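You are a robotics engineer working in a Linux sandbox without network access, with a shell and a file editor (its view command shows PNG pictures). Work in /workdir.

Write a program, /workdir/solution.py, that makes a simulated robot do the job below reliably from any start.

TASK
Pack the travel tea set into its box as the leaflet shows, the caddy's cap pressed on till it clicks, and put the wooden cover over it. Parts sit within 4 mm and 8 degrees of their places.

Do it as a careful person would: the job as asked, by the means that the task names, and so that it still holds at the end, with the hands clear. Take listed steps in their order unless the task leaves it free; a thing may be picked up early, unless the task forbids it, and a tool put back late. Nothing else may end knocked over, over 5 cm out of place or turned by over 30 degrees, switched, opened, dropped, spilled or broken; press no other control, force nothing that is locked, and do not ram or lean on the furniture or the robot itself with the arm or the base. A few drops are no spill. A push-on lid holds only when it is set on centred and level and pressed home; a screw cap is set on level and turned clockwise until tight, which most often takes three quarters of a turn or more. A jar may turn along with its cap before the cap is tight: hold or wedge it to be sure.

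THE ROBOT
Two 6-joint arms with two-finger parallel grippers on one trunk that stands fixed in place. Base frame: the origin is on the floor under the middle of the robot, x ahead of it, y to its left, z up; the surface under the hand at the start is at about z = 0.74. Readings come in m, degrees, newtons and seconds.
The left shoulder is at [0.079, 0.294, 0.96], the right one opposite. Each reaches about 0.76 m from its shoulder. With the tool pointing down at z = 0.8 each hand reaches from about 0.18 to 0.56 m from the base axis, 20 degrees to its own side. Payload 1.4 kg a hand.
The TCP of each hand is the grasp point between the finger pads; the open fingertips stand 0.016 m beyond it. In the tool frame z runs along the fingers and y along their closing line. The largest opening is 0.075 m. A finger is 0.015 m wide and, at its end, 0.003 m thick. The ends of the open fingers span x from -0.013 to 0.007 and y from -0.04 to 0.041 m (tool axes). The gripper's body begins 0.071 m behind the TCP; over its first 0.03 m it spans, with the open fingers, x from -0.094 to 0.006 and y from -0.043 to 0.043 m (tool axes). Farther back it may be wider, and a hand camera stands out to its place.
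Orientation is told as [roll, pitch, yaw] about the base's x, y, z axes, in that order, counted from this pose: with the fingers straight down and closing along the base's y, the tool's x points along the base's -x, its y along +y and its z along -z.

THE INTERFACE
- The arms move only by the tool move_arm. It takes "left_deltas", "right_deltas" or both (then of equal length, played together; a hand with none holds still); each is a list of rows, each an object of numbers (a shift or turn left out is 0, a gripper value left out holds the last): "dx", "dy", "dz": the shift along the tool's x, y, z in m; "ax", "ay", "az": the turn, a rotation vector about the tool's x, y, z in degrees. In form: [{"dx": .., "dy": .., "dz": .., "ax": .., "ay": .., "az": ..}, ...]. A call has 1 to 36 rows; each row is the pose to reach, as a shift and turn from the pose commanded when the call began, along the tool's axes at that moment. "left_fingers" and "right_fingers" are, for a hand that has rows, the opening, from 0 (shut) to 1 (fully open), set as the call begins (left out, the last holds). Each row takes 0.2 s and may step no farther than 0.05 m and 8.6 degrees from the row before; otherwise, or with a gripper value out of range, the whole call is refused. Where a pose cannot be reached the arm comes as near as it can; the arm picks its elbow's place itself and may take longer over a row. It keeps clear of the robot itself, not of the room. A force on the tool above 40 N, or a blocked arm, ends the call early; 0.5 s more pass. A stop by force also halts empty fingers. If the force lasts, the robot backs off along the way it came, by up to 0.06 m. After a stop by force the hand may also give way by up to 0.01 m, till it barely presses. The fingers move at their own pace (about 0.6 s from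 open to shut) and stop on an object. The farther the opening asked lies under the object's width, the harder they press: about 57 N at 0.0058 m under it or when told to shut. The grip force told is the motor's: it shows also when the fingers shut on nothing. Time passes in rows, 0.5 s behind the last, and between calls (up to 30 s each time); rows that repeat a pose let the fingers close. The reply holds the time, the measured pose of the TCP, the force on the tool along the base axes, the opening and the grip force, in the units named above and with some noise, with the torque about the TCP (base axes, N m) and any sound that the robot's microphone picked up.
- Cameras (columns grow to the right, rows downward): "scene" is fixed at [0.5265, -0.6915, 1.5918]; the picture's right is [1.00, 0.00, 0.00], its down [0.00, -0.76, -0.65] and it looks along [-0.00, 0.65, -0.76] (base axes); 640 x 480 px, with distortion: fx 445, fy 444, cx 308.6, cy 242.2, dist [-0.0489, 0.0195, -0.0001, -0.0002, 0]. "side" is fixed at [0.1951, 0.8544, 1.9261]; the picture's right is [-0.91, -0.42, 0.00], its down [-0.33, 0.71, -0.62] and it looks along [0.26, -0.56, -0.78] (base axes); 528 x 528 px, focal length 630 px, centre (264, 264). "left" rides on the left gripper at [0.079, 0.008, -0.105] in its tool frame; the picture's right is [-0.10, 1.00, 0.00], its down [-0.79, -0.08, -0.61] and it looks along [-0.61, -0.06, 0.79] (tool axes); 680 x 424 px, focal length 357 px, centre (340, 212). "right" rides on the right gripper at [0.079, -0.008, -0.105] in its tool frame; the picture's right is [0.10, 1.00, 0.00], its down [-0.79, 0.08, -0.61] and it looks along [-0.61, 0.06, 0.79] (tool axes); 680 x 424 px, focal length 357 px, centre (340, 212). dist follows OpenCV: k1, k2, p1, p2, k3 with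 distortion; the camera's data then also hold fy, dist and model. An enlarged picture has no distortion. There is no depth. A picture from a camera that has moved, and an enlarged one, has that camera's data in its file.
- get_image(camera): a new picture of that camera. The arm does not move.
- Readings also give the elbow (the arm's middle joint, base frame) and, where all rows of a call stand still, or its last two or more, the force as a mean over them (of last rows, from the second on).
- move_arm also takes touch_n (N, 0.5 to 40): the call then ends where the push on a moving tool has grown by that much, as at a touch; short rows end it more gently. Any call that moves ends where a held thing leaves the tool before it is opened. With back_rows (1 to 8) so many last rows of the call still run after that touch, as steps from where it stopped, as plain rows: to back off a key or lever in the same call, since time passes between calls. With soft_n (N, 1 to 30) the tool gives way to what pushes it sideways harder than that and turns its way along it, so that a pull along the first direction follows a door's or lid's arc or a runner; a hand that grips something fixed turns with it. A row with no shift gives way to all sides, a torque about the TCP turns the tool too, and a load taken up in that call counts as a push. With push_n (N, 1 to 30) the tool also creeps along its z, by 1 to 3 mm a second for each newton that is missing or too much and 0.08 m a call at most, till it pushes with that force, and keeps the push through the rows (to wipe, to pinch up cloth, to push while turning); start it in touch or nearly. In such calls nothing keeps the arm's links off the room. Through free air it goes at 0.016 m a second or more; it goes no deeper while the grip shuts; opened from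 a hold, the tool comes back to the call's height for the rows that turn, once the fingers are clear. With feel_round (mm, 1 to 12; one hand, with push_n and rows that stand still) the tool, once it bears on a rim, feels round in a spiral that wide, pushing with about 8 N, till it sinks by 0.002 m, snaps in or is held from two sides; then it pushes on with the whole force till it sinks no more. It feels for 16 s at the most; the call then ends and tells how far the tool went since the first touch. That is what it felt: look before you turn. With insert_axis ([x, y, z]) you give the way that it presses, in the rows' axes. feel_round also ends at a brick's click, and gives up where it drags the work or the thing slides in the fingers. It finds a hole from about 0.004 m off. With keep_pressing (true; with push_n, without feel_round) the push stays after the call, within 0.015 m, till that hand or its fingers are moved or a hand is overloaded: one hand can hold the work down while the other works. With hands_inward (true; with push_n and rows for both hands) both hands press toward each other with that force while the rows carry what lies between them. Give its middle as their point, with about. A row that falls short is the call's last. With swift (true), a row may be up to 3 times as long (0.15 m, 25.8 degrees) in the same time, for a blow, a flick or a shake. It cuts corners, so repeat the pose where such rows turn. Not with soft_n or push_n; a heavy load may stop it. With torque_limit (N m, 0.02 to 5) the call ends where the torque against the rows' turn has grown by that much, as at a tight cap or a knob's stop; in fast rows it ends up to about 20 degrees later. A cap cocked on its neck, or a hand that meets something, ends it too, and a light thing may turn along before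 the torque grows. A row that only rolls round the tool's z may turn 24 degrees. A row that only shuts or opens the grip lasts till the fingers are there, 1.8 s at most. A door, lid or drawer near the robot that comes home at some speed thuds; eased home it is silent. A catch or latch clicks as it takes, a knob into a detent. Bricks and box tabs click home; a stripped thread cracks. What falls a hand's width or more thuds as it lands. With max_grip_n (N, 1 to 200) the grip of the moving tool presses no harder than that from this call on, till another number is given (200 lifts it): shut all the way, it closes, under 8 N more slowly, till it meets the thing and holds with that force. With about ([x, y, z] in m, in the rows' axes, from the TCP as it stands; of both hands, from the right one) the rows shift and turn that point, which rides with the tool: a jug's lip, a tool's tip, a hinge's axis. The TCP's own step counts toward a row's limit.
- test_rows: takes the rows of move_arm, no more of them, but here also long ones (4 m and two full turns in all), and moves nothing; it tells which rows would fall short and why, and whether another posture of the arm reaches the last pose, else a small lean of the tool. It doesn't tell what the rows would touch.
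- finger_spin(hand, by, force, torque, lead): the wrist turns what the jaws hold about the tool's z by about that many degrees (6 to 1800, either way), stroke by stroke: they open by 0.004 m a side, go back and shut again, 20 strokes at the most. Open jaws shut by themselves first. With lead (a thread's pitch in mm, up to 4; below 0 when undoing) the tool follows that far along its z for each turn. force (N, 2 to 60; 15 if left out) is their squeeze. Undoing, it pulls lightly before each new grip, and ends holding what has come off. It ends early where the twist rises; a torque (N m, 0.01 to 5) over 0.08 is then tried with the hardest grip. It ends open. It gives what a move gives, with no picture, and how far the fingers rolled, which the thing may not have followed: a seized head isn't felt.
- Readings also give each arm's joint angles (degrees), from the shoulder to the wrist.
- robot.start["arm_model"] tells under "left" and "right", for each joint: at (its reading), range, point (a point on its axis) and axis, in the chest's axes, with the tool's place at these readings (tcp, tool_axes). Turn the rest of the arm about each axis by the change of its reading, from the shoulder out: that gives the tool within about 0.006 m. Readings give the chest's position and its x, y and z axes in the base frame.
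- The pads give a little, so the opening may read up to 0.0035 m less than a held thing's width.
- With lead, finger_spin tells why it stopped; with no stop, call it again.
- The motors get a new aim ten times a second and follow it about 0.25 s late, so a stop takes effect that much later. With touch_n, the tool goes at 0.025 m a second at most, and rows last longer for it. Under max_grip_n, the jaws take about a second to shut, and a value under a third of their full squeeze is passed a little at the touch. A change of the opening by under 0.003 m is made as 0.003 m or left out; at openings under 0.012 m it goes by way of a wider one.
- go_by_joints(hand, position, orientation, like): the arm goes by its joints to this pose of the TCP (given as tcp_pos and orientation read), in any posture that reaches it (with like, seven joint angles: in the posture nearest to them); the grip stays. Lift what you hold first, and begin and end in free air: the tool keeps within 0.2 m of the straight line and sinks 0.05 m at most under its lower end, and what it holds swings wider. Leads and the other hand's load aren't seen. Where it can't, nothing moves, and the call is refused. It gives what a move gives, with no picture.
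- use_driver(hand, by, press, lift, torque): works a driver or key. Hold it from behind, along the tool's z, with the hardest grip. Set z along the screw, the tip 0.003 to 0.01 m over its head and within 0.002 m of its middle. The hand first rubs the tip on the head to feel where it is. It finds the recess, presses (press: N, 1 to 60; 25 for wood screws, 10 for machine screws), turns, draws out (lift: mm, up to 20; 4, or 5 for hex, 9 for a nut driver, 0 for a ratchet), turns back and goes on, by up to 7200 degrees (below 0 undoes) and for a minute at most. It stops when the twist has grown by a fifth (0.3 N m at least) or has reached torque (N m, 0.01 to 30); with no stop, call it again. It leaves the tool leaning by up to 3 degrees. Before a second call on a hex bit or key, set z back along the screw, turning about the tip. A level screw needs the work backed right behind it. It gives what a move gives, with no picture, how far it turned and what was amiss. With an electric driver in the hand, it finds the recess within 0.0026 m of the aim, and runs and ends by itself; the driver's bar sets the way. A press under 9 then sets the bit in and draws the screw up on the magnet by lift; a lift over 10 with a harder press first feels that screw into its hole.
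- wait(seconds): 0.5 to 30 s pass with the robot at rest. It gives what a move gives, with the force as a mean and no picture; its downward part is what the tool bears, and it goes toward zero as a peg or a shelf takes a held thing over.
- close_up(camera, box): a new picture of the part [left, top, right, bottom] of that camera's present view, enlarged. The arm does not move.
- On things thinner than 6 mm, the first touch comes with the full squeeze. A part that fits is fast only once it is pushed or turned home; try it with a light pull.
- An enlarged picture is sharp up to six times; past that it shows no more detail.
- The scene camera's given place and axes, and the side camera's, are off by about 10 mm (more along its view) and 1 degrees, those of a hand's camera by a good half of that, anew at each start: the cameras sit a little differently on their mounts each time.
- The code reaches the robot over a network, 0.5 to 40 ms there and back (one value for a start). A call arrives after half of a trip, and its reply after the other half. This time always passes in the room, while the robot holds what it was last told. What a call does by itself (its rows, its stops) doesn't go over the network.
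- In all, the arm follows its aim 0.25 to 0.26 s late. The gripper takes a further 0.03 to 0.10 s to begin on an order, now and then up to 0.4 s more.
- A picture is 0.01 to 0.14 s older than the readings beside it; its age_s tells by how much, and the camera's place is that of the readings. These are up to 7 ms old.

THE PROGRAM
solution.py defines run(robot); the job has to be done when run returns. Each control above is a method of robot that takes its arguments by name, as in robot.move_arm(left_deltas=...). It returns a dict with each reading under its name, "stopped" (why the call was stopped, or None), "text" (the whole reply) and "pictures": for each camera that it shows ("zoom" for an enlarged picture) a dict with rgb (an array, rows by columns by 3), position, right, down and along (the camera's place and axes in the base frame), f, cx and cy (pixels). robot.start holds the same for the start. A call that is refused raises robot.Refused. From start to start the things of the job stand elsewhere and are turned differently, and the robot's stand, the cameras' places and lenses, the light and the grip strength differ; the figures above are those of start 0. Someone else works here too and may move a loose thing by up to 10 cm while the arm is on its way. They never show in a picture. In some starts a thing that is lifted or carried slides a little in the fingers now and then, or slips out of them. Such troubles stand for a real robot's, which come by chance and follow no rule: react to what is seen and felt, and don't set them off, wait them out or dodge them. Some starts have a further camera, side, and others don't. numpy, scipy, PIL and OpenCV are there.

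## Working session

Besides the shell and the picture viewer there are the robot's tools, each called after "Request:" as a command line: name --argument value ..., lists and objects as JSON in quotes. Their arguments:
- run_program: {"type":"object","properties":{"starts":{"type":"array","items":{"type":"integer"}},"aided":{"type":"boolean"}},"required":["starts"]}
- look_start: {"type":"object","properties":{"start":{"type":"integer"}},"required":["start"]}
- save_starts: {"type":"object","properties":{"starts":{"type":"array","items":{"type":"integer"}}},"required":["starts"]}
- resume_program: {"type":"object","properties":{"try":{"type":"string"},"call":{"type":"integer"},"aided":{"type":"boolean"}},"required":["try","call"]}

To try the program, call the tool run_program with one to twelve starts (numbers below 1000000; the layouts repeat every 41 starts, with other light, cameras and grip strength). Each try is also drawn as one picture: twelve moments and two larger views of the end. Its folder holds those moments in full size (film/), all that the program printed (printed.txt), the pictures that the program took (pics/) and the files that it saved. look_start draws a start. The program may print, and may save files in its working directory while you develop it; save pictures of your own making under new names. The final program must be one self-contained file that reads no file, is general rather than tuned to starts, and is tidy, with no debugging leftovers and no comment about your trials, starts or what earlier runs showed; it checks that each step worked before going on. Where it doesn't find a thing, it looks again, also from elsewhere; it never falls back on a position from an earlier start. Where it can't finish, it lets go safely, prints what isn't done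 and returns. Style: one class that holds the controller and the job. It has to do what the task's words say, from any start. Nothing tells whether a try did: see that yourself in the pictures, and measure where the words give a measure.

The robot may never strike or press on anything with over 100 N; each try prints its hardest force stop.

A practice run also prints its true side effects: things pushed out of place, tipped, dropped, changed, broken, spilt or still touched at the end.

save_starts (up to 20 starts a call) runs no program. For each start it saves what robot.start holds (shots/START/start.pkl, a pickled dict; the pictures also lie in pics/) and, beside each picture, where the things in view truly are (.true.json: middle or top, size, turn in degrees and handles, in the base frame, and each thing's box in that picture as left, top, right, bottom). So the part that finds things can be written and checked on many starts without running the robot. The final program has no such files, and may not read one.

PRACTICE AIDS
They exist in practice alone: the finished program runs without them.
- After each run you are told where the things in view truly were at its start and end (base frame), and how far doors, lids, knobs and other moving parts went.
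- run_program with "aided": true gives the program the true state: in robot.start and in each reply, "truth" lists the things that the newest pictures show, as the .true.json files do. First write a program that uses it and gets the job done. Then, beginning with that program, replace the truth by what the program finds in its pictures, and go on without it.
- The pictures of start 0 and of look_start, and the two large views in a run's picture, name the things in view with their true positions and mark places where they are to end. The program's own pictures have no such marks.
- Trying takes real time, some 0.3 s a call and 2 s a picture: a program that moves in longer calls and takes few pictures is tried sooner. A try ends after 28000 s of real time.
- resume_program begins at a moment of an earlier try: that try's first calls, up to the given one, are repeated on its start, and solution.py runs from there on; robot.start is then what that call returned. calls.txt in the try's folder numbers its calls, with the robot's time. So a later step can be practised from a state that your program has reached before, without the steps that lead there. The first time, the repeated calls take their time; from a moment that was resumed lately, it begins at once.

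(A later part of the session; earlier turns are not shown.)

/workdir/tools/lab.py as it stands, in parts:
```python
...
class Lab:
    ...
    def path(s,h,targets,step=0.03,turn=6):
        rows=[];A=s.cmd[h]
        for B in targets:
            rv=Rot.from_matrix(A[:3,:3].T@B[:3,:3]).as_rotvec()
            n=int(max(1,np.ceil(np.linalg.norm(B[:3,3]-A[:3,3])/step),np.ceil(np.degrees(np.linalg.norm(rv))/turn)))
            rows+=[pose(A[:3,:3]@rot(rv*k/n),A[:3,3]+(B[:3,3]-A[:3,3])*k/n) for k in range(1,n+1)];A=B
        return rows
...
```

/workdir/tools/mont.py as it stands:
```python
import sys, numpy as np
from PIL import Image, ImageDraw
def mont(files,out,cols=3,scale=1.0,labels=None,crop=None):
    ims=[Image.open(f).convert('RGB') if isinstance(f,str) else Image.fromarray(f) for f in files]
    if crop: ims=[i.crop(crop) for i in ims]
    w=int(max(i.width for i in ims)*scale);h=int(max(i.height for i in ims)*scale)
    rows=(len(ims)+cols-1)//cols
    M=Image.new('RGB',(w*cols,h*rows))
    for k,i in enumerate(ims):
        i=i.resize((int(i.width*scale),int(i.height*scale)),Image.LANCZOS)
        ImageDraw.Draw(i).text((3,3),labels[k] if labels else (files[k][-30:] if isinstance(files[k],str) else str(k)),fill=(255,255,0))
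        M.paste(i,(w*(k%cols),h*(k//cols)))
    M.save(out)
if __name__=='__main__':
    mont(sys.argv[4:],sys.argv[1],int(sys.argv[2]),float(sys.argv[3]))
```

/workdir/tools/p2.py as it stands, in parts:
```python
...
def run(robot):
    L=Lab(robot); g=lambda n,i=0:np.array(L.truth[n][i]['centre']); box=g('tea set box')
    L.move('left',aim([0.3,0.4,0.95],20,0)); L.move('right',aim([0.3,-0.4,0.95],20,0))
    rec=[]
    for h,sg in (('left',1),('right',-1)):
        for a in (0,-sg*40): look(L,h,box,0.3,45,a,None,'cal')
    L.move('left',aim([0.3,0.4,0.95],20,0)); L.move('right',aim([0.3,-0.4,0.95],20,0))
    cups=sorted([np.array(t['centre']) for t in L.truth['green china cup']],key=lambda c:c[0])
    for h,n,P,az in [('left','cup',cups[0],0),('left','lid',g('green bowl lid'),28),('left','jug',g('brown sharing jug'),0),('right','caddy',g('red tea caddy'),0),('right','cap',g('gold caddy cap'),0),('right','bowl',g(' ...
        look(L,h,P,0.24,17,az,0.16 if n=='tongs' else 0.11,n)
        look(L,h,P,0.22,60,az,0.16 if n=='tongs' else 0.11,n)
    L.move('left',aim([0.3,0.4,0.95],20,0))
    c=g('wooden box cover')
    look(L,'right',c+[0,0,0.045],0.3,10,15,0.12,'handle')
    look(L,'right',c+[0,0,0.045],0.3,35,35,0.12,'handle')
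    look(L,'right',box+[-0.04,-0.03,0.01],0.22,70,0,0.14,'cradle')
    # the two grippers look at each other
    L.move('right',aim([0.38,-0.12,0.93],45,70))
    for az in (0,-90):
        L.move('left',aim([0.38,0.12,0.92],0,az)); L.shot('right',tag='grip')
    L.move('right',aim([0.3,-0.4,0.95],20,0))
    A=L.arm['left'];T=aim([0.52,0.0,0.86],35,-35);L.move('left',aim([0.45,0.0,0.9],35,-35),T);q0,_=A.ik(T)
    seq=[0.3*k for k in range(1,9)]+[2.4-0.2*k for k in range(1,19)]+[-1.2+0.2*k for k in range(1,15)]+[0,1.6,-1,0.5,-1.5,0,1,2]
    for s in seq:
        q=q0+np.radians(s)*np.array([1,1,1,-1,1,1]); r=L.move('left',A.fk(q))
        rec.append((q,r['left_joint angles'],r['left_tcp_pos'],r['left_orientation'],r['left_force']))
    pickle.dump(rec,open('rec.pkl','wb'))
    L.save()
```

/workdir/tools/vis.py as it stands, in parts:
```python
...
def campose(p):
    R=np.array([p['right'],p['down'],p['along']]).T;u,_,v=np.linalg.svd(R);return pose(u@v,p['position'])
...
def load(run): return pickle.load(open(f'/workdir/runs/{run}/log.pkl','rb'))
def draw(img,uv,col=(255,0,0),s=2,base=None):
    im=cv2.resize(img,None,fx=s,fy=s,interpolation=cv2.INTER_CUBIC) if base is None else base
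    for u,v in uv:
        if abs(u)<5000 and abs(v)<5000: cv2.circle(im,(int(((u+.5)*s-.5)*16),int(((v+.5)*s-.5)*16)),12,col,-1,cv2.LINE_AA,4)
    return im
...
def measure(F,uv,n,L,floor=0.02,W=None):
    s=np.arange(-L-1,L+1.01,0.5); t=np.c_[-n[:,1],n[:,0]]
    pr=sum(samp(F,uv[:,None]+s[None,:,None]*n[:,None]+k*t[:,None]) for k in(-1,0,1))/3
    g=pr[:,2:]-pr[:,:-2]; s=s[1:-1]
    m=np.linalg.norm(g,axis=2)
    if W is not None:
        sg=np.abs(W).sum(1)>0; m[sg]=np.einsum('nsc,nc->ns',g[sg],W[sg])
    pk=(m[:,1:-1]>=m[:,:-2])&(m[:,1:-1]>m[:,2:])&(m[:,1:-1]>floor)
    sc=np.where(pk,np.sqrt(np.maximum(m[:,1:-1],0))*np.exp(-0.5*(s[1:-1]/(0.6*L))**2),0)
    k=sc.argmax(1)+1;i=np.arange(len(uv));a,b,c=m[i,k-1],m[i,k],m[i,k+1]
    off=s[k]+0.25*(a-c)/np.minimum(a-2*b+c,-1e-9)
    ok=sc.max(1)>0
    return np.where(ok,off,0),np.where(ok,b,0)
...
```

View /workdir/view/m2.png

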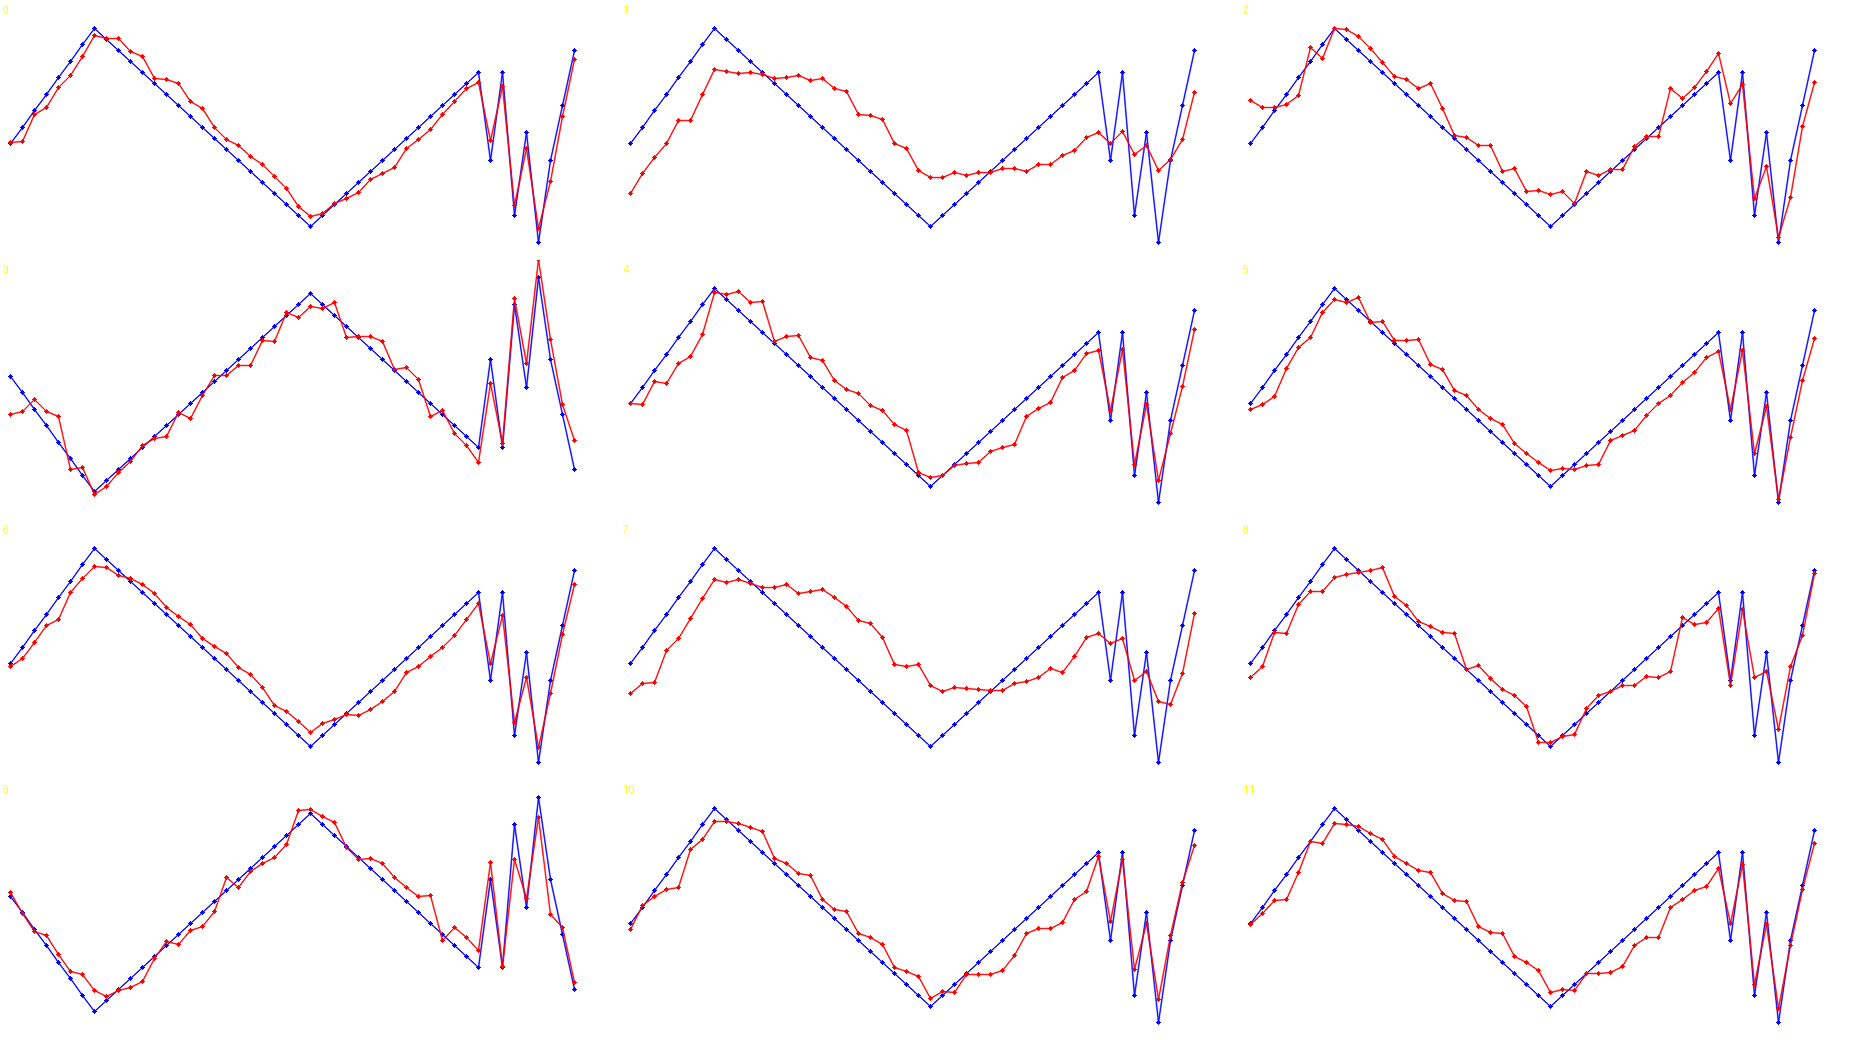

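```bash
cd /workdir && cat > /tmp/a.py <<'E'
import sys; sys.path.insert(0,'/workdir/tools')
from vis import *
from mont import mont
g=lambda a:(255*(a/255.)**0.8).astype(np.uint8)
D=load('005_start2');D2=load('005_start14')
ims=[]
for d,ids in ((D,[2,3,4,5,6,7,17,16]),(D2,[2,3,4,7])):
    for i in ids:
        im=d['log'][i]['pic']['rgb'];H,W=im.shape[:2];s=200 if 'tongs' in d['log'][i]['tag'] else 140
        ims.append(cv2.resize(g(im[H//2-s:H//2+s,W//2-s:W//2+s]),(480,480),interpolation=cv2.INTER_CUBIC))
mont(ims,'view/m2.png',4,1)
E
python3 /tmp/a.py
```

```text
(no output)
```

View /workdir/view/m2.png

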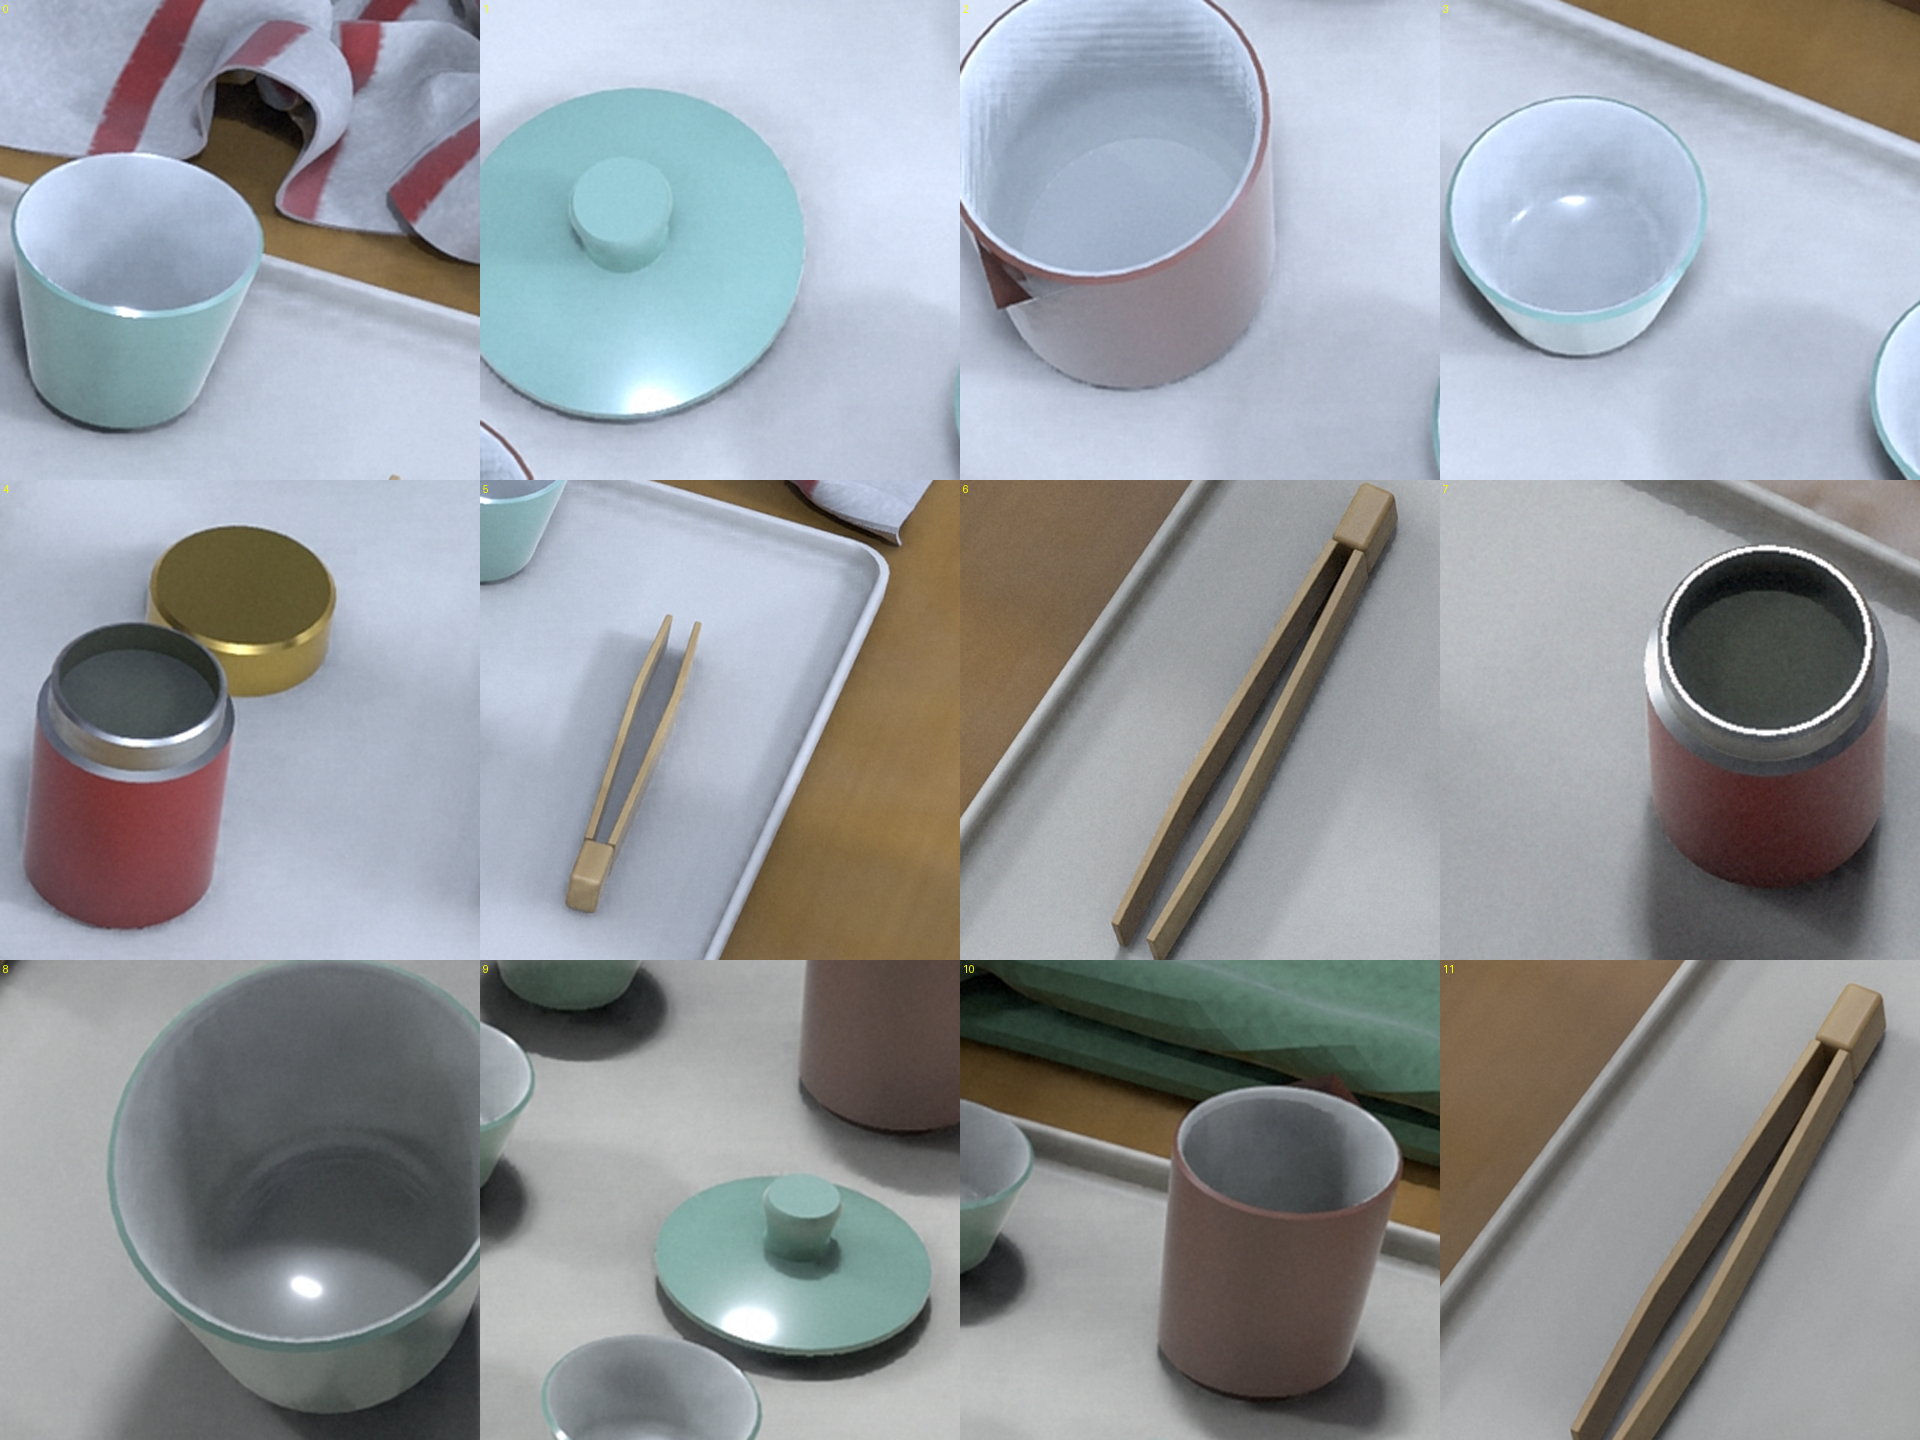

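```bash
mkdir -p /workdir/src && cd /workdir && cat > src/a_geom.py <<'E'
"""Packs the travel tea set into its box and puts the cover over it.

The hand cameras do the measuring: edge models of the fingers, the box and the
parts are fitted to their pictures.  Views of the box calibrate the arms; each
part is then picked and set down under the eye of the hand that carries it.
Poses are 4 x 4 matrices in the base frame, in metres.
"""
from types import SimpleNamespace as Record

import cv2
import numpy as np
from scipy.optimize import least_squares
from scipy.spatial.transform import Rotation

MM = 0.001
DEG = np.pi / 180
UP = np.array([0.0, 0.0, 1.0])


# ---------------------------------------------------------------- geometry

def turn(vector):
    return Rotation.from_rotvec(vector).as_matrix()


def turn_vector(matrix):
    return Rotation.from_matrix(matrix).as_rotvec()


def pose(position=(0, 0, 0), rotation=np.eye(3)):
    result = np.eye(4)
    result[:3, :3], result[:3, 3] = rotation, position
    return result


def upright(position, yaw=0.0):
    return pose(position, turn(yaw * UP))


def inverse(frame):
    return pose(-frame[:3, 3] @ frame[:3, :3], frame[:3, :3].T)


def carry(frame, points):
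    return np.asarray(points) @ frame[:3, :3].T + frame[:3, 3]


def shifted(frame, shift):
    return pose(frame[:3, 3] + shift, frame[:3, :3])


def nudged(frame, step):
    """The frame after a shift and a turn along its own axes."""
    return frame @ pose(step[:3], turn(step[3:]))


def difference(frame, other):
    """The step that nudges frame onto other."""
    between = inverse(frame) @ other
    return np.r_[between[:3, 3], turn_vector(between[:3, :3])]


def yaw_of(frame):
    return np.arctan2(frame[1, 0] - frame[0, 1], frame[0, 0] + frame[1, 1])


def lean_of(frame):
    return np.arccos(np.clip(frame[2, 2], -1, 1))


def unit(vectors):
    return vectors / np.maximum(np.linalg.norm(vectors, axis=-1, keepdims=True), 1e-12)


def spread(shift, height, lean, yaw):
    """Standard deviations of a pose, from millimetres and degrees."""
    return np.array([shift * MM, shift * MM, height * MM, lean * DEG, lean * DEG, yaw * DEG])


def tool_pose(position, tilt, heading, roll=0.0):
    """Fingers tilted from straight down toward the heading, then rolled."""
    facing = turn(heading * UP) @ turn([0, -tilt, 0]) @ np.diag([-1.0, 1.0, -1.0])
    return pose(position, facing @ turn(roll * UP))


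E
cat > src/b_shapebits.py <<'E'
# ------------------------------------------------------------------ shapes
# Shapes are written in millimetres, with the origin in the middle of the foot.
# A paint tells how brightness, greenness and yellowness change into a material.

GREEN, RED, GOLD, CLAY = (0, 1, 0), (0, -1, 0), (0, 0, 1), (-0.6, -0.55, -0.55)
FOAM, WOOD, BAMBOO, DARK = (0.35, 0.5, 0.8), (-0.45, -0.3, -0.85), (0, -0.6, 0.8), (-1, 0, 0)
ANY = (0, 0, 0)
OUTLINE, RIDGE, GROOVE = range(3)


def circle(radius, centre=(0, 0), count=56):
    """Points round a level circle and the outward direction at each."""
    angles = (np.arange(count) + 0.5) * 2 * np.pi / count
    outward = np.c_[np.cos(angles), np.sin(angles), np.zeros(count)]
    return np.r_[centre, 0] + radius * outward, outward


def polyline(corners, spacing):
    """Points along level lines; outward is to the right of the way."""
    points, outward = [], []
    for start, end in zip(np.array(corners[:-1], float), np.array(corners[1:], float)):
        count = max(3, round(np.linalg.norm(end - start) / spacing))
        along = unit(end - start)
        points += [[*(start + (end - start) * (k + 0.5) / count), 0] for k in range(count)]
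        outward += [[along[1], -along[0], 0]] * count
    return np.array(points), np.array(outward)


def rectangle(x, y, spacing=6):
    return polyline([(x, -y), (x, y), (-x, y), (-x, -y), (x, -y)], spacing)


def edge(points, first, second, kind, paint):
    """Samples of the edge between two faces with these normals.

    An outline shows where just one face looks at the camera, and its paint is that
    of the body.  Ridges and grooves show with both, and have the first face's paint.
    """
    first, second = np.broadcast_to(first, points.shape), np.broadcast_to(second, points.shape)
    across = unit(second - first * np.sum(first * second, 1, keepdims=True))
    inward = {OUTLINE: -unit(first + second), RIDGE: -across, GROOVE: across}[kind]
    return np.c_[points * MM, unit(np.cross(first, second)), inward, np.tile(paint, (len(points), 1)),
                 first, second, np.full(len(points), kind == OUTLINE)]


def level_edge(path, height, first, second, kind, paint):
    """An edge along a level path; faces are given by their slope: 0 outward, 90 up."""
    points, outward = path
    faces = [np.cos(slope * DEG) * outward + np.sin(slope * DEG) * UP for slope in (first, second)]
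    return edge(points + height * UP, *faces, kind, paint)


def corner_edges(x, y, low, high, kind, paint, count=12):
    """The upright edges of a block."""
    heights = low + (high - low) * (np.arange(count) + 0.5) / count
    return np.vstack([edge(np.c_[np.full(count, i * x), np.full(count, j * y), heights],
                           np.array([i, 0.0, 0]), np.array([0, j, 0.0]), kind, paint)
                      for i in (-1, 1) for j in (-1, 1)])


def cone(start, end, radii, paint, count=14):
    return Record(start=np.array(start) * MM, end=np.array(end) * MM, radii=np.array(radii) * MM,
                  paint=paint, count=count)


def turned_body(profile):
    """Rough distance to a body of revolution with this (height, radius) profile."""
    heights, radii = np.array(profile, float).T * MM

    def distance(points):
        z = points[..., 2]
        side = np.hypot(points[..., 0], points[..., 1]) - np.interp(z, heights, radii)
        return np.maximum(side, np.maximum(heights[0] - z, z - heights[-1]))
    return distance


def block(x, y, low, high, centre=(0, 0)):
    middle, half = np.r_[centre, (low + high) / 2] * MM, np.array([x, y, (high - low) / 2]) * MM
    return lambda points: (np.abs(points - middle) - half).max(-1)


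def union(*bodies):
    return lambda points: np.min([body(points) for body in bodies], 0)


def shape(edges, cones, body, height, radius):
    return Record(edges=np.vstack(edges), cones=cones, body=body, height=height * MM, radius=radius * MM)


def vessel(paint, foot, base, rim, lip, more=()):
    """A cup-like shape, white inside, from (height, radius) pairs."""
    wall = -np.degrees(np.arctan2(rim[1] - base[1], rim[0] - base[0]))
    edges = [level_edge(circle(base[1]), base[0], wall, -75, OUTLINE, paint),
             level_edge(circle(rim[1]), rim[0], wall, 80, OUTLINE, paint),
             level_edge(circle(lip[1]), lip[0], 80, 180 + wall, OUTLINE, paint),
             level_edge(circle(lip[1]), lip[0], 80, 180 + wall, RIDGE, paint), *more]
    side = cone((0, 0, base[0]), (0, 0, rim[0]), (base[1], rim[1]), paint)
    return shape(edges, [side], turned_body([(0, foot), base, rim, (lip[0] + 0.01, rim[1])]), lip[0], rim[1])


E
cat > src/d_vision.py <<'E'
# ------------------------------------------------------------------ vision

PAINT_AXES = np.array([[1 / 3, 1 / 3, 1 / 3], [-2, 2, 0], [0, 1.4, -1.4]], np.float32)
RAY_STEPS = np.cumsum(np.linspace(1.5, 13, 26)) * MM


def tones(rgb):
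    """Brightness, greenness and yellowness; their differences don't depend on the light."""
    return np.log(np.maximum(rgb, 0) + 20) @ PAINT_AXES.T


def make_view(picture, camera):
    rgb = cv2.GaussianBlur(picture["rgb"].astype(np.float32), (0, 0), 0.7)
    return Record(rgb=rgb, camera=camera, focal=picture["f"], slopes={},
                  centre=np.array([picture["cx"], picture["cy"]]) - 0.5,
                  hidden=np.zeros(rgb.shape[:2], np.uint8))


def project(view, points):
    local = (points - view.camera[:3, 3]) @ view.camera[:3, :3]
    return local[..., :2] / np.maximum(local[..., 2:], 0.01) * view.focal + view.centre


def lookup(image, pixels, method=cv2.INTER_LINEAR):
    pixels = pixels.astype(np.float32)
    return cv2.remap(image, pixels[..., 0], pixels[..., 1], method, borderMode=cv2.BORDER_REPLICATE)


def in_sight(view, pixels):
    height, width = view.hidden.shape
    inside = np.all((pixels > 4) & (pixels < [width - 5, height - 5]), -1)
    column, row = np.moveaxis(np.clip(pixels, 0, [width - 1, height - 1]).astype(int), -1, 0)
    return inside & (view.hidden[row, column] == 0)


def cone_outline(side, eye):
    """The two lines where a cone turns away from the eye."""
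    length = np.linalg.norm(side.end - side.start)
    axis, flare = (side.end - side.start) / length, (side.radii[1] - side.radii[0]) / length
    height = (eye - side.start) @ axis
    toward = eye - side.start - height * axis
    cosine = (side.radii[0] + flare * height) / (np.linalg.norm(toward) + 1e-9)
    if abs(cosine) > 0.95:
        return np.zeros((0, 12))
    along = (np.arange(side.count)[:, None] + 0.5) / side.count * length
    rows = []
    for sign in (-1, 1):
        outward = cosine * unit(toward) + sign * np.sqrt(1 - cosine ** 2) * np.cross(axis, unit(toward))
        points = side.start + along * axis + (side.radii[0] + flare * along) * outward
        rows.append(np.c_[points, np.tile(np.r_[axis + flare * outward, -outward, side.paint], (side.count, 1))])
    return np.vstack(rows)


def facing_edges(view, model, frame, others=()):
    """Points, normals in the picture and paints of the edges that no body hides."""
    eye = carry(inverse(frame), view.camera[:3, 3])
    sight = unit(eye - model.edges[:, :3])
    first, second = np.sum(sight * model.edges[:, 12:15], 1), np.sum(sight * model.edges[:, 15:18], 1)
    shown = np.where(model.edges[:, 18] > 0, first * second < 0, (first > 0.05) & (second > 0.05))
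    rows = np.vstack([model.edges[shown, :12]] + [cone_outline(side, eye) for side in model.cones])
    rays = rows[:, None, :3] + unit(eye - rows[:, :3])[:, None] * RAY_STEPS[:, None]
    free = model.body(rays).min(1) > -0.7 * MM
    for other, place in others:
        free &= other.body(carry(inverse(place) @ frame, rays)).min(1) > 0.3 * MM
    rows = rows[free & ((carry(frame, rows[:, :3]) - view.camera[:3, 3]) @ view.camera[:3, 2] > 0.03)]
    pixels, ahead, inward = (project(view, carry(frame, rows[:, :3] + 1e-4 * step))
                             for step in (0, rows[:, 3:6], rows[:, 6:9]))
    normals = unit((ahead - pixels)[:, ::-1] * [-1, 1])
    normals *= np.where(np.sum(normals * (inward - pixels), 1) < 0, -1, 1)[:, None]
    return rows[:, :3], normals, rows[:, 9:12]


def trace(view, pixels, normals, paints, reach):
    """Looks along each normal for the edge; gives its offset and whether there is one."""
    steps = np.arange(-reach - 3, reach + 3.1, 0.5)
    line = pixels[:, None] + steps[:, None] * normals[:, None]
    aside = (normals[:, ::-1] * [-1, 1])[:, None]
    colours = sum(lookup(view.rgb, line + k * aside, cv2.INTER_CUBIC) for k in (-1.5, 0, 1.5)) / 3
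    steps, shades = steps[2:-2], tones(colours)
    change = shades[:, 4:] - shades[:, :-4]
    plain = ~paints.any(1)
    strength = np.einsum("nsc,nc->ns", change, paints)
    strength[plain] = np.abs(change[plain, :, 0]) * 1.5
    peak = (strength >= np.roll(strength, 1, 1)) & (strength > np.roll(strength, -1, 1))
    peak &= (strength > 0.06) & (np.abs(steps) <= reach)
    merit = peak * np.minimum(strength, 0.5) * np.exp(-(steps / reach) ** 2 * 1.5)
    best, rows = merit.argmax(1), np.arange(len(pixels))
    # The middle of the edge is taken from the plain colours, where blur doesn't shift it.
    paints = np.where(plain[:, None], np.sign(change[rows, best, :1]) * [1, 0, 0], paints)
    mix = paints @ PAINT_AXES / (colours[rows, best + 2] + 20)
    rise = np.einsum("nsc,nc->ns", colours[:, 3:-1] - colours[:, 1:-3], mix)
    rise *= np.abs(steps - steps[best, None]) <= 2
    rise = np.maximum(rise - 0.4 * rise.max(1, keepdims=True), 0) + 1e-9
    return rise @ steps / rise.sum(1), merit.max(1) > 0


def fit(views, model, frame, sigma, others=(), reaches=(9, 6, 4, 3, 2.5), expected=None):
    """Moves the model from frame until its edges lie on those in the pictures.

    sigma tells how far it may be from the expected pose.  quality is the share of
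    the edges in sight that were met, and seen is their share of all facing edges.
    """
    expected = frame if expected is None else expected
    for reach in reaches:
        matches, facing, shown = [], 0, 0
        for view in views:
            points, normals, paints = facing_edges(view, model, frame, others)
            pixels = project(view, carry(frame, points))
            clear = in_sight(view, pixels)
            facing, shown = facing + len(points), shown + clear.sum()
            if clear.any():
                offsets, found = trace(view, pixels[clear], normals[clear], paints[clear], reach)
                goals = np.sum(pixels * normals, 1)[clear] + offsets
                matches.append((view, points[clear][found], normals[clear][found], goals[found]))
        if sum(len(match[1]) for match in matches) < 12:
            return Record(frame=frame, quality=0.0, seen=0.0, count=0, certainty=np.zeros((6, 6)))
        for _ in range(3):
            misses, slopes = (np.concatenate(part) for part in zip(*(edge_misses(frame, *m) for m in matches)))
            scale = max(0.5, reach / 5)
            weights = 1 / (scale ** 2 + misses ** 2) * min(0.5, 60 / len(misses))
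            certainty = slopes.T @ (weights[:, None] * slopes)
            pull = difference(frame, expected) / sigma ** 2 - slopes.T @ (weights * misses)
            frame = nudged(frame, np.linalg.solve(certainty + np.diag(sigma ** -2), pull))
    met = np.sum(np.abs(misses) < 1.2)
    return Record(frame=frame, quality=met / shown, seen=shown / facing, count=met, certainty=certainty)


def edge_misses(frame, view, points, normals, goals):
    """Pixels by which edge points miss their goals, and how a nudge changes that."""
    to_camera = inverse(view.camera) @ frame
    local = carry(to_camera, points)
    flat = np.sum(local[:, :2] / local[:, 2:] * normals, 1)
    pull = (np.c_[normals, -flat] * view.focal / local[:, 2:]) @ to_camera[:3, :3]
    return flat * view.focal + normals @ view.centre - goals, np.c_[pull, np.cross(points, pull)]


def scan(view, model, frame, shifts, blur, others=()):
    """How well the model's painted edges lie on the picture after each shift."""
    if blur not in view.slopes:
        smooth = cv2.GaussianBlur(tones(view.rgb), (0, 0), blur)
        view.slopes[blur] = [cv2.Sobel(smooth, -1, *axis) * (blur / 3) for axis in ((1, 0), (0, 1))]
    points, normals, paints = facing_edges(view, model, frame, others)
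    painted = np.flatnonzero(paints.any(1))
    painted = painted[::1 + len(painted) // 110]
    if len(painted) < 8:
        return np.zeros(len(shifts))
    normals, paints = normals[painted], paints[painted].astype(np.float32)
    pixels = project(view, carry(frame, points[painted]) + shifts[:, None])
    across, down = (np.einsum("snc,nc->sn", lookup(slope, pixels), paints) for slope in view.slopes[blur])
    rise, length = across * normals[:, 0] + down * normals[:, 1], np.hypot(across, down) + 1e-6
    clear = in_sight(view, pixels)
    agreement = clear * (rise / length) ** 3 * length / (length + 0.08)
    return agreement.sum(1) / np.maximum(clear.sum(1), 0.7 * len(painted))


def search(view, model, frame, span, yaws=(0,), blur=2.0, others=(), count=3):
    """The likeliest places of the model within span of frame, at the same height."""
    step = blur * np.linalg.norm(frame[:3, 3] - view.camera[:3, 3]) / view.focal
    tiles = int(np.ceil(span / (12 * step)))
    ticks = np.linspace(-1, 1, 2 * int(span / tiles / step) + 3) * span / tiles
    shifts = np.array([(x, y, 0) for x in ticks for y in ticks])
    places = []
    for i, j in np.ndindex(tiles, tiles):
        middle = shifted(frame, np.array([2 * i + 1 - tiles, 2 * j + 1 - tiles, 0]) * span / tiles)
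        for yaw in yaws:
            trial = middle @ upright((0, 0, 0), yaw)
            scores = scan(view, model, trial, shifts, blur, others)
            places.append((scores.max(), shifted(trial, shifts[scores.argmax()])))
    chosen = []
    for score, place in sorted(places, key=lambda entry: -entry[0]):
        apart = all(np.linalg.norm(place[:3, 3] - other[:3, 3]) > 6 * step for other in chosen)
        if apart and score > 0.1 and len(chosen) < count:
            chosen.append(place)
    return chosen


E
cat > tools/shapes_p.py <<'E'
import sys; sys.path.insert(0,'/workdir/tools')
for _f in ('a_geom','b_shapebits','d_vision'): exec(open(f'/workdir/src/{_f}.py').read())
def cup(g): return vessel(GREEN,14,(g['zb'],g['rb']),(g['zr'],g['rr']),(g['zl'],g['rl']))
def bowl(g): return vessel(GREEN,18,(g['zb'],g['rb']),(g['zr'],g['rr']),(g['zl'],g['rl']))
def jug(g):
    tip=np.array([0,g['st'],g['sz']]);more=[]
    return vessel(CLAY,22,(g['zb'],g['rb']),(g['zr'],g['rr']),(g['zl'],g['rl']),more)
def lid(g):
    e=[level_edge(circle(g['r']),g['z0'],0,-90,OUTLINE,GREEN),level_edge(circle(g['r1']),g['z1'],0,80,OUTLINE,GREEN),
       level_edge(circle(g['rk'],count=20),g['zk'],0,70,OUTLINE,ANY),level_edge(circle(g['rt'],count=20),g['zt'],40,90,OUTLINE,ANY)]
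    return shape(e,[cone((0,0,17),(0,0,g['zk']),(g['rn'],g['rk']),ANY,6)],turned_body([(0,26),(g['z0'],26),(g['z0']+.01,g['r']),(g['z1'],g['r']),(15,7),(g['zk'],g['rk']),(28,g['rt'])]),28,33)
def caddy(g):
    e=[level_edge(circle(g['rb']),g['zb'],0,-90,OUTLINE,RED),level_edge(circle(g['r']),g['zs'],0,80,RIDGE,RED),level_edge(circle(g['rn']),g['zn'],0,90,OUTLINE,ANY),level_edge(circle(g['ri']),g['zi'],180,90,OUTLINE,ANY)]
    return shape(e,[cone((0,0,0),(0,0,g['zs']),(g['r'],g['r']),RED,20),cone((0,0,52),(0,0,58),(g['rn2'],g['rn2']),ANY,4)],turned_body([(0,g['r']),(g['zs'],g['r']),(g['zs']+1,g['rn']),(60,g['rn'])]),60,23)
def cap(g):
    e=[level_edge(circle(g['r']),g['z0'],0,-90,OUTLINE,GOLD),level_edge(circle(g['r']),g['z1'],0,45,OUTLINE,GOLD),level_edge(circle(g['rt']),g['zt'],45,90,OUTLINE,GOLD)]
    return shape(e,[cone((0,0,0),(0,0,g['z1']),(g['r'],g['r']),GOLD,6)],turned_body([(0,g['r']),(g['z1'],g['r']),(16,g['rt'])]),16,23)
def tongs(g):
    half=[(g['wt'],-g['L']),(g['wm'],g['ym']),(g['wj'],g['yj']),(g['wb'],g['L'])]
    path=polyline(half+[(-x,y) for x,y in half[::-1]],5)
    e=[level_edge(path,g['z0'],0,-90,OUTLINE,BAMBOO),level_edge(path,g['z1'],0,90,OUTLINE,BAMBOO)]
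    e+=[edge(np.c_[np.full(5,s*x),np.full(5,y),np.linspace(2,14,5)],np.array([s,0.,0]),np.array([0,np.sign(y),0.]),OUTLINE,BAMBOO) for x,y in (half[0],half[-1]) for s in(-1,1)]
    return shape(e,[],block(5,69,1,15),16,70)
def box(g):
    holes=[((g[f'x{i}'],g[f'y{i}']),g[f'r{i}']) for i in range(4)];zt,zs=g['zt'],g['zs']
    top=rectangle(g['fx'],g['fy'])
    e=[level_edge(top,zt,90,0,OUTLINE,FOAM),level_edge(top,zt,90,0,RIDGE,ANY),level_edge(top,zs,0,90,GROOVE,FOAM),level_edge(rectangle(g['sx'],g['sy'],12),g['z0'],0,-90,OUTLINE,WOOD)]
    for c,r in holes:
        e+=[level_edge(circle(r,c,44),zt,90,180,OUTLINE,FOAM),level_edge(circle(r,c,44),zt,90,180,RIDGE,ANY),level_edge(circle(r,c,44),g['zh'],180,90,GROOVE,FOAM)]
    cx,cy=g['cx'],g['cy']
    for s in (1,-1):
        for w,l,f in ((g['wo'],g['lo'],0),(g['wi'],g['li'],180)):
            path=polyline([(cx+s*w,cy+s*g['gap']),(cx+s*w,cy+s*l),(cx-s*w,cy+s*l),(cx-s*w,cy+s*g['gap'])],6)
            e.append(level_edge(path,g['zc'],90,f,RIDGE,ANY))
    foam=block(g['fx'],g['fy'],0,zt)
    def body(p):
        d=foam(p)
        for c,r in holes:d=np.maximum(d,r*MM-np.hypot(p[...,0]-c[0]*MM,p[...,1]-c[1]*MM))
        return d
    return shape(e,[],union(body,block(90,129,0,zs)),33,157)
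def cover(g):
    top=rectangle(g['x'],g['y'],8);zt=g['zt'];zh=g['zh'];r=g['r'];yp=g['yp']
    e=[level_edge(top,zt,90,0,OUTLINE,ANY),level_edge(top,zt,90,0,RIDGE,ANY),level_edge(top,g['z0'],0,-90,OUTLINE,WOOD),corner_edges(g['x'],g['y'],0,zt,OUTLINE,WOOD),corner_edges(g['x'],g['y'],0,zt,RIDGE,ANY)]
    c=[cone((0,-28,zh),(0,28,zh),(r,r),GOLD,14)]+[cone((0,y,zt+2),(0,y,zt+12),(r,r),GOLD,5) for y in(-yp,yp)]
    return shape(e,c,block(g['x'],g['y'],0,zt),121,157)
G0=dict(cup=dict(zb=3,rb=17.5,zr=31,rr=25,zl=32,rl=23.5),bowl=dict(zb=4,rb=23,zr=49,rr=32,zl=50,rl=30.5),jug=dict(zb=3,rb=25,zr=61,rr=28,zl=62,rl=26.7,st=36,sz=62),
 lid=dict(r=33,r1=33,z0=8,z1=10,rk=9,zk=26,rt=7.5,zt=28,rn=7.5),caddy=dict(rb=23,zb=0,r=23,zs=50,rn=20.5,rn2=20.5,zn=59.5,ri=19,zi=60),cap=dict(r=23,z0=0,z1=14.5,rt=21.5,zt=16),
 tongs=dict(wt=6.5,L=70,wm=8.5,ym=-30,wj=5.5,yj=50,wb=5.5,z0=0.5,z1=15.5),
 box=dict(fx=83.65,fy=122.6,zt=25,zs=10,zh=10,sx=90,sy=129,z0=0.5,x0=40,y0=78,r0=26.6,x1=40,y1=-6,r1=27.05,x2=40,y2=-83,r2=24.1,x3=-43,y3=82,r3=21.65,cx=-45,cy=-31,wo=13.5,lo=75,wi=10.5,li=72,gap=24,zc=33),
 cover=dict(x=90,y=129,zt=89,z0=0,zh=113,r=6.5,yp=40))
E
cat > tools/fitshapes.py <<'E'
from shapes_p import *
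import vis, pickle, sys
from mont import mont
NAMES=dict(cup='green china cup',bowl='green brewing bowl',jug='brown sharing jug',lid='green bowl lid',caddy='red tea caddy',cap='gold caddy cap',tongs='bamboo cup tongs',box='tea set box',cover='wooden box cover')
def true_frame(t):
    return upright(t['centre'][:2]+[t['foot_top_z'][0]],np.radians(t['yaw']+90))
def gather(kind):
    out=[]
    for run in ('005_start2','005_start14','006_start12','006_start23'):
        D=vis.load(run);tr=[t for t in D['start']['truth'] if t['name']==NAMES[kind]]
        for e in D['log']:
            if kind=='box':
                if e['tag'] not in('box','cal'):continue
            elif kind=='cover':
                if e['tag'] not in('cover','handle'):continue
            elif not e['zoom'] or e['tag'] in('box','cover','handle'):continue
            v=make_view(e['pic'],vis.campose(e['pic']))
            if e['cam'] in('left','right'):
                f=tones(cv2.GaussianBlur(v.rgb,(0,0),2));dark=((cv2.GaussianBlur(v.rgb,(0,0),2).max(2)<66)&(np.abs(f[...,2])<0.25)&(np.abs(f[...,1])<0.3)).astype(np.uint8)
                n,lab=cv2.connectedComponents(dark);ids=[i for i in np.unique(lab[-3]) if i>0];v.hidden=cv2.dilate(np.isin(lab,ids).astype(np.uint8),np.ones((9,9)))
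            for t in tr:
                T=true_frame(t);uv=project(v,T[:3,3]);H,W=v.hidden.shape
                if -0.3*W<uv[0]<1.3*W and -0.3*H<uv[1]<1.3*H: out.append((v,T,e['cam']))
    return out
def run(kind,fixed,qmin=0.6):
    mk=globals()[kind];g=dict(G0[kind]);m=mk(g);W=[]
    big=kind in('box','cover')
    for v,T,cam in gather(kind):
        hand=cam in('left','right');sg=spread(80,30,5 if hand else 1.2,8 if kind in('box','cover','tongs') else 0.01)
        best=None
        for P in search(v,m,T,0.06 if hand else 0.035,np.radians([-6,0,6]) if hand and kind in('box','cover','tongs') else (0,),blur=5.0 if big else 4.0):
            r=fit([v],m,P,sg,reaches=(22,16,12,9,7,5,4,3),expected=T)
            if best is None or r.count>best.count:best=r
        if best and best.seen>0.55 and best.quality>0.3: W.append(Record(v=v,T=T,sg=sg,r=best))
    keys=[k for k in g if k not in fixed];g0=dict(g)
    for it,L in enumerate((7,6,5,4,4,3,3,3)):
        m=mk(g);H=np.eye(len(keys))/3**2;b=np.array([g[k]-g0[k] for k in keys])/3**2;ms=[mk({**g,k:g[k]+1e-3}) for k in keys];used=0
        for w in W:
            w.r=fit([w.v],m,w.r.frame,w.sg,reaches=(L,L),expected=w.T)
            if w.r.quality<(qmin if it>3 else 0.35):continue
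            F=w.r.frame;P,N,Wp=facing_edges(w.v,m,F);px=project(w.v,carry(F,P));ok=in_sight(w.v,px);off,fd=trace(w.v,px,N,Wp,L);ok&=fd;goal=(px*N).sum(1)+off
            r,Jc=edge_misses(F,w.v,P[ok],N[ok],goal[ok]);Ps=[facing_edges(w.v,x,F)[0] for x in ms]
            if any(len(x)!=len(P) for x in Ps):continue
            Jg=np.array([(edge_misses(F,w.v,x[ok],N[ok],goal[ok])[0]-r)/1e-3 for x in Ps]).T
            wt=1/(max(.5,L/4)**2+r**2)*0.3;Hc=Jc.T@(wt[:,None]*Jc)+np.diag(w.sg**-2);X=Jc.T@(wt[:,None]*Jg);bc=Jc.T@(wt*r)-difference(F,w.T)/w.sg**2
            H+=Jg.T@(wt[:,None]*Jg)-X.T@np.linalg.solve(Hc,X);b+=Jg.T@(wt*r)-X.T@np.linalg.solve(Hc,bc);used+=1
        for k,d in zip(keys,-np.linalg.solve(H,b)):g[k]+=d
    sd=np.sqrt(np.diag(np.linalg.inv(H)))
    print(kind,used,'/',len(W),'q',np.round(np.median([w.r.quality for w in W]),2),' '.join(f'{k}={g[k]:.2f}({s:.2f})' for k,s in zip(keys,sd)),flush=True)
    m=mk(g);ims=[]
    for w in sorted(W,key=lambda w:-w.r.count)[::max(1,len(W)//8)][:8]:
        P,N,Wp=facing_edges(w.v,m,w.r.frame);px=project(w.v,carry(w.r.frame,P));im=vis.draw((255*(np.clip(w.v.rgb,0,255)/255)**.7).astype(np.uint8),px,s=2)
        lo=np.maximum(px.min(0)*2-30,0).astype(int);hi=(px.max(0)*2+30).astype(int);c=im[lo[1]:hi[1],lo[0]:hi[0]];k=(900 if big else 400)/max(c.shape[:2]);ims.append(cv2.resize(c,None,fx=k,fy=k,interpolation=cv2.INTER_AREA))
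    return ims
FIX=dict(cup=['rr','zl'],bowl=['rr','zl'],jug=['rr','zl','st','sz'],lid=['r','zt'],caddy=['r','zb'],cap=['r','z0'],tongs=['L','z0'],box=['sy','z0'],cover=['y','z0'])
if __name__=='__main__':
    ims=[]
    for k in sys.argv[1:]: ims+=run(k,FIX[k])[:5 if k not in('box','cover') else 4]
    mont(ims,'/workdir/view/m2.png',5 if ims[0].shape[1]<500 else 2,1)
E
cd tools && time python3 fitshapes.py cup bowl jug lid
```

```text
cup 23 / 36 q 0.63 zb=1.79(0.16) rb=14.83(0.12) zr=31.43(0.09) rl=23.74(0.03)
bowl 10 / 11 q 0.69 zb=2.28(0.18) rb=20.81(0.12) zr=49.38(0.17) rl=30.81(0.05)
jug 9 / 10 q 0.71 zb=2.09(0.18) rb=23.84(0.11) zr=61.95(0.15) rl=26.98(0.06)
lid 14 / 16 q 0.87 r1=33.27(0.11) z0=6.38(0.45) z1=7.16(0.38) rk=9.47(0.07) zk=26.73(0.39) rt=8.29(0.45) rn=7.55(0.12)
real	0m34.237s
user	0m33.310s
sys	0m0.931s
```

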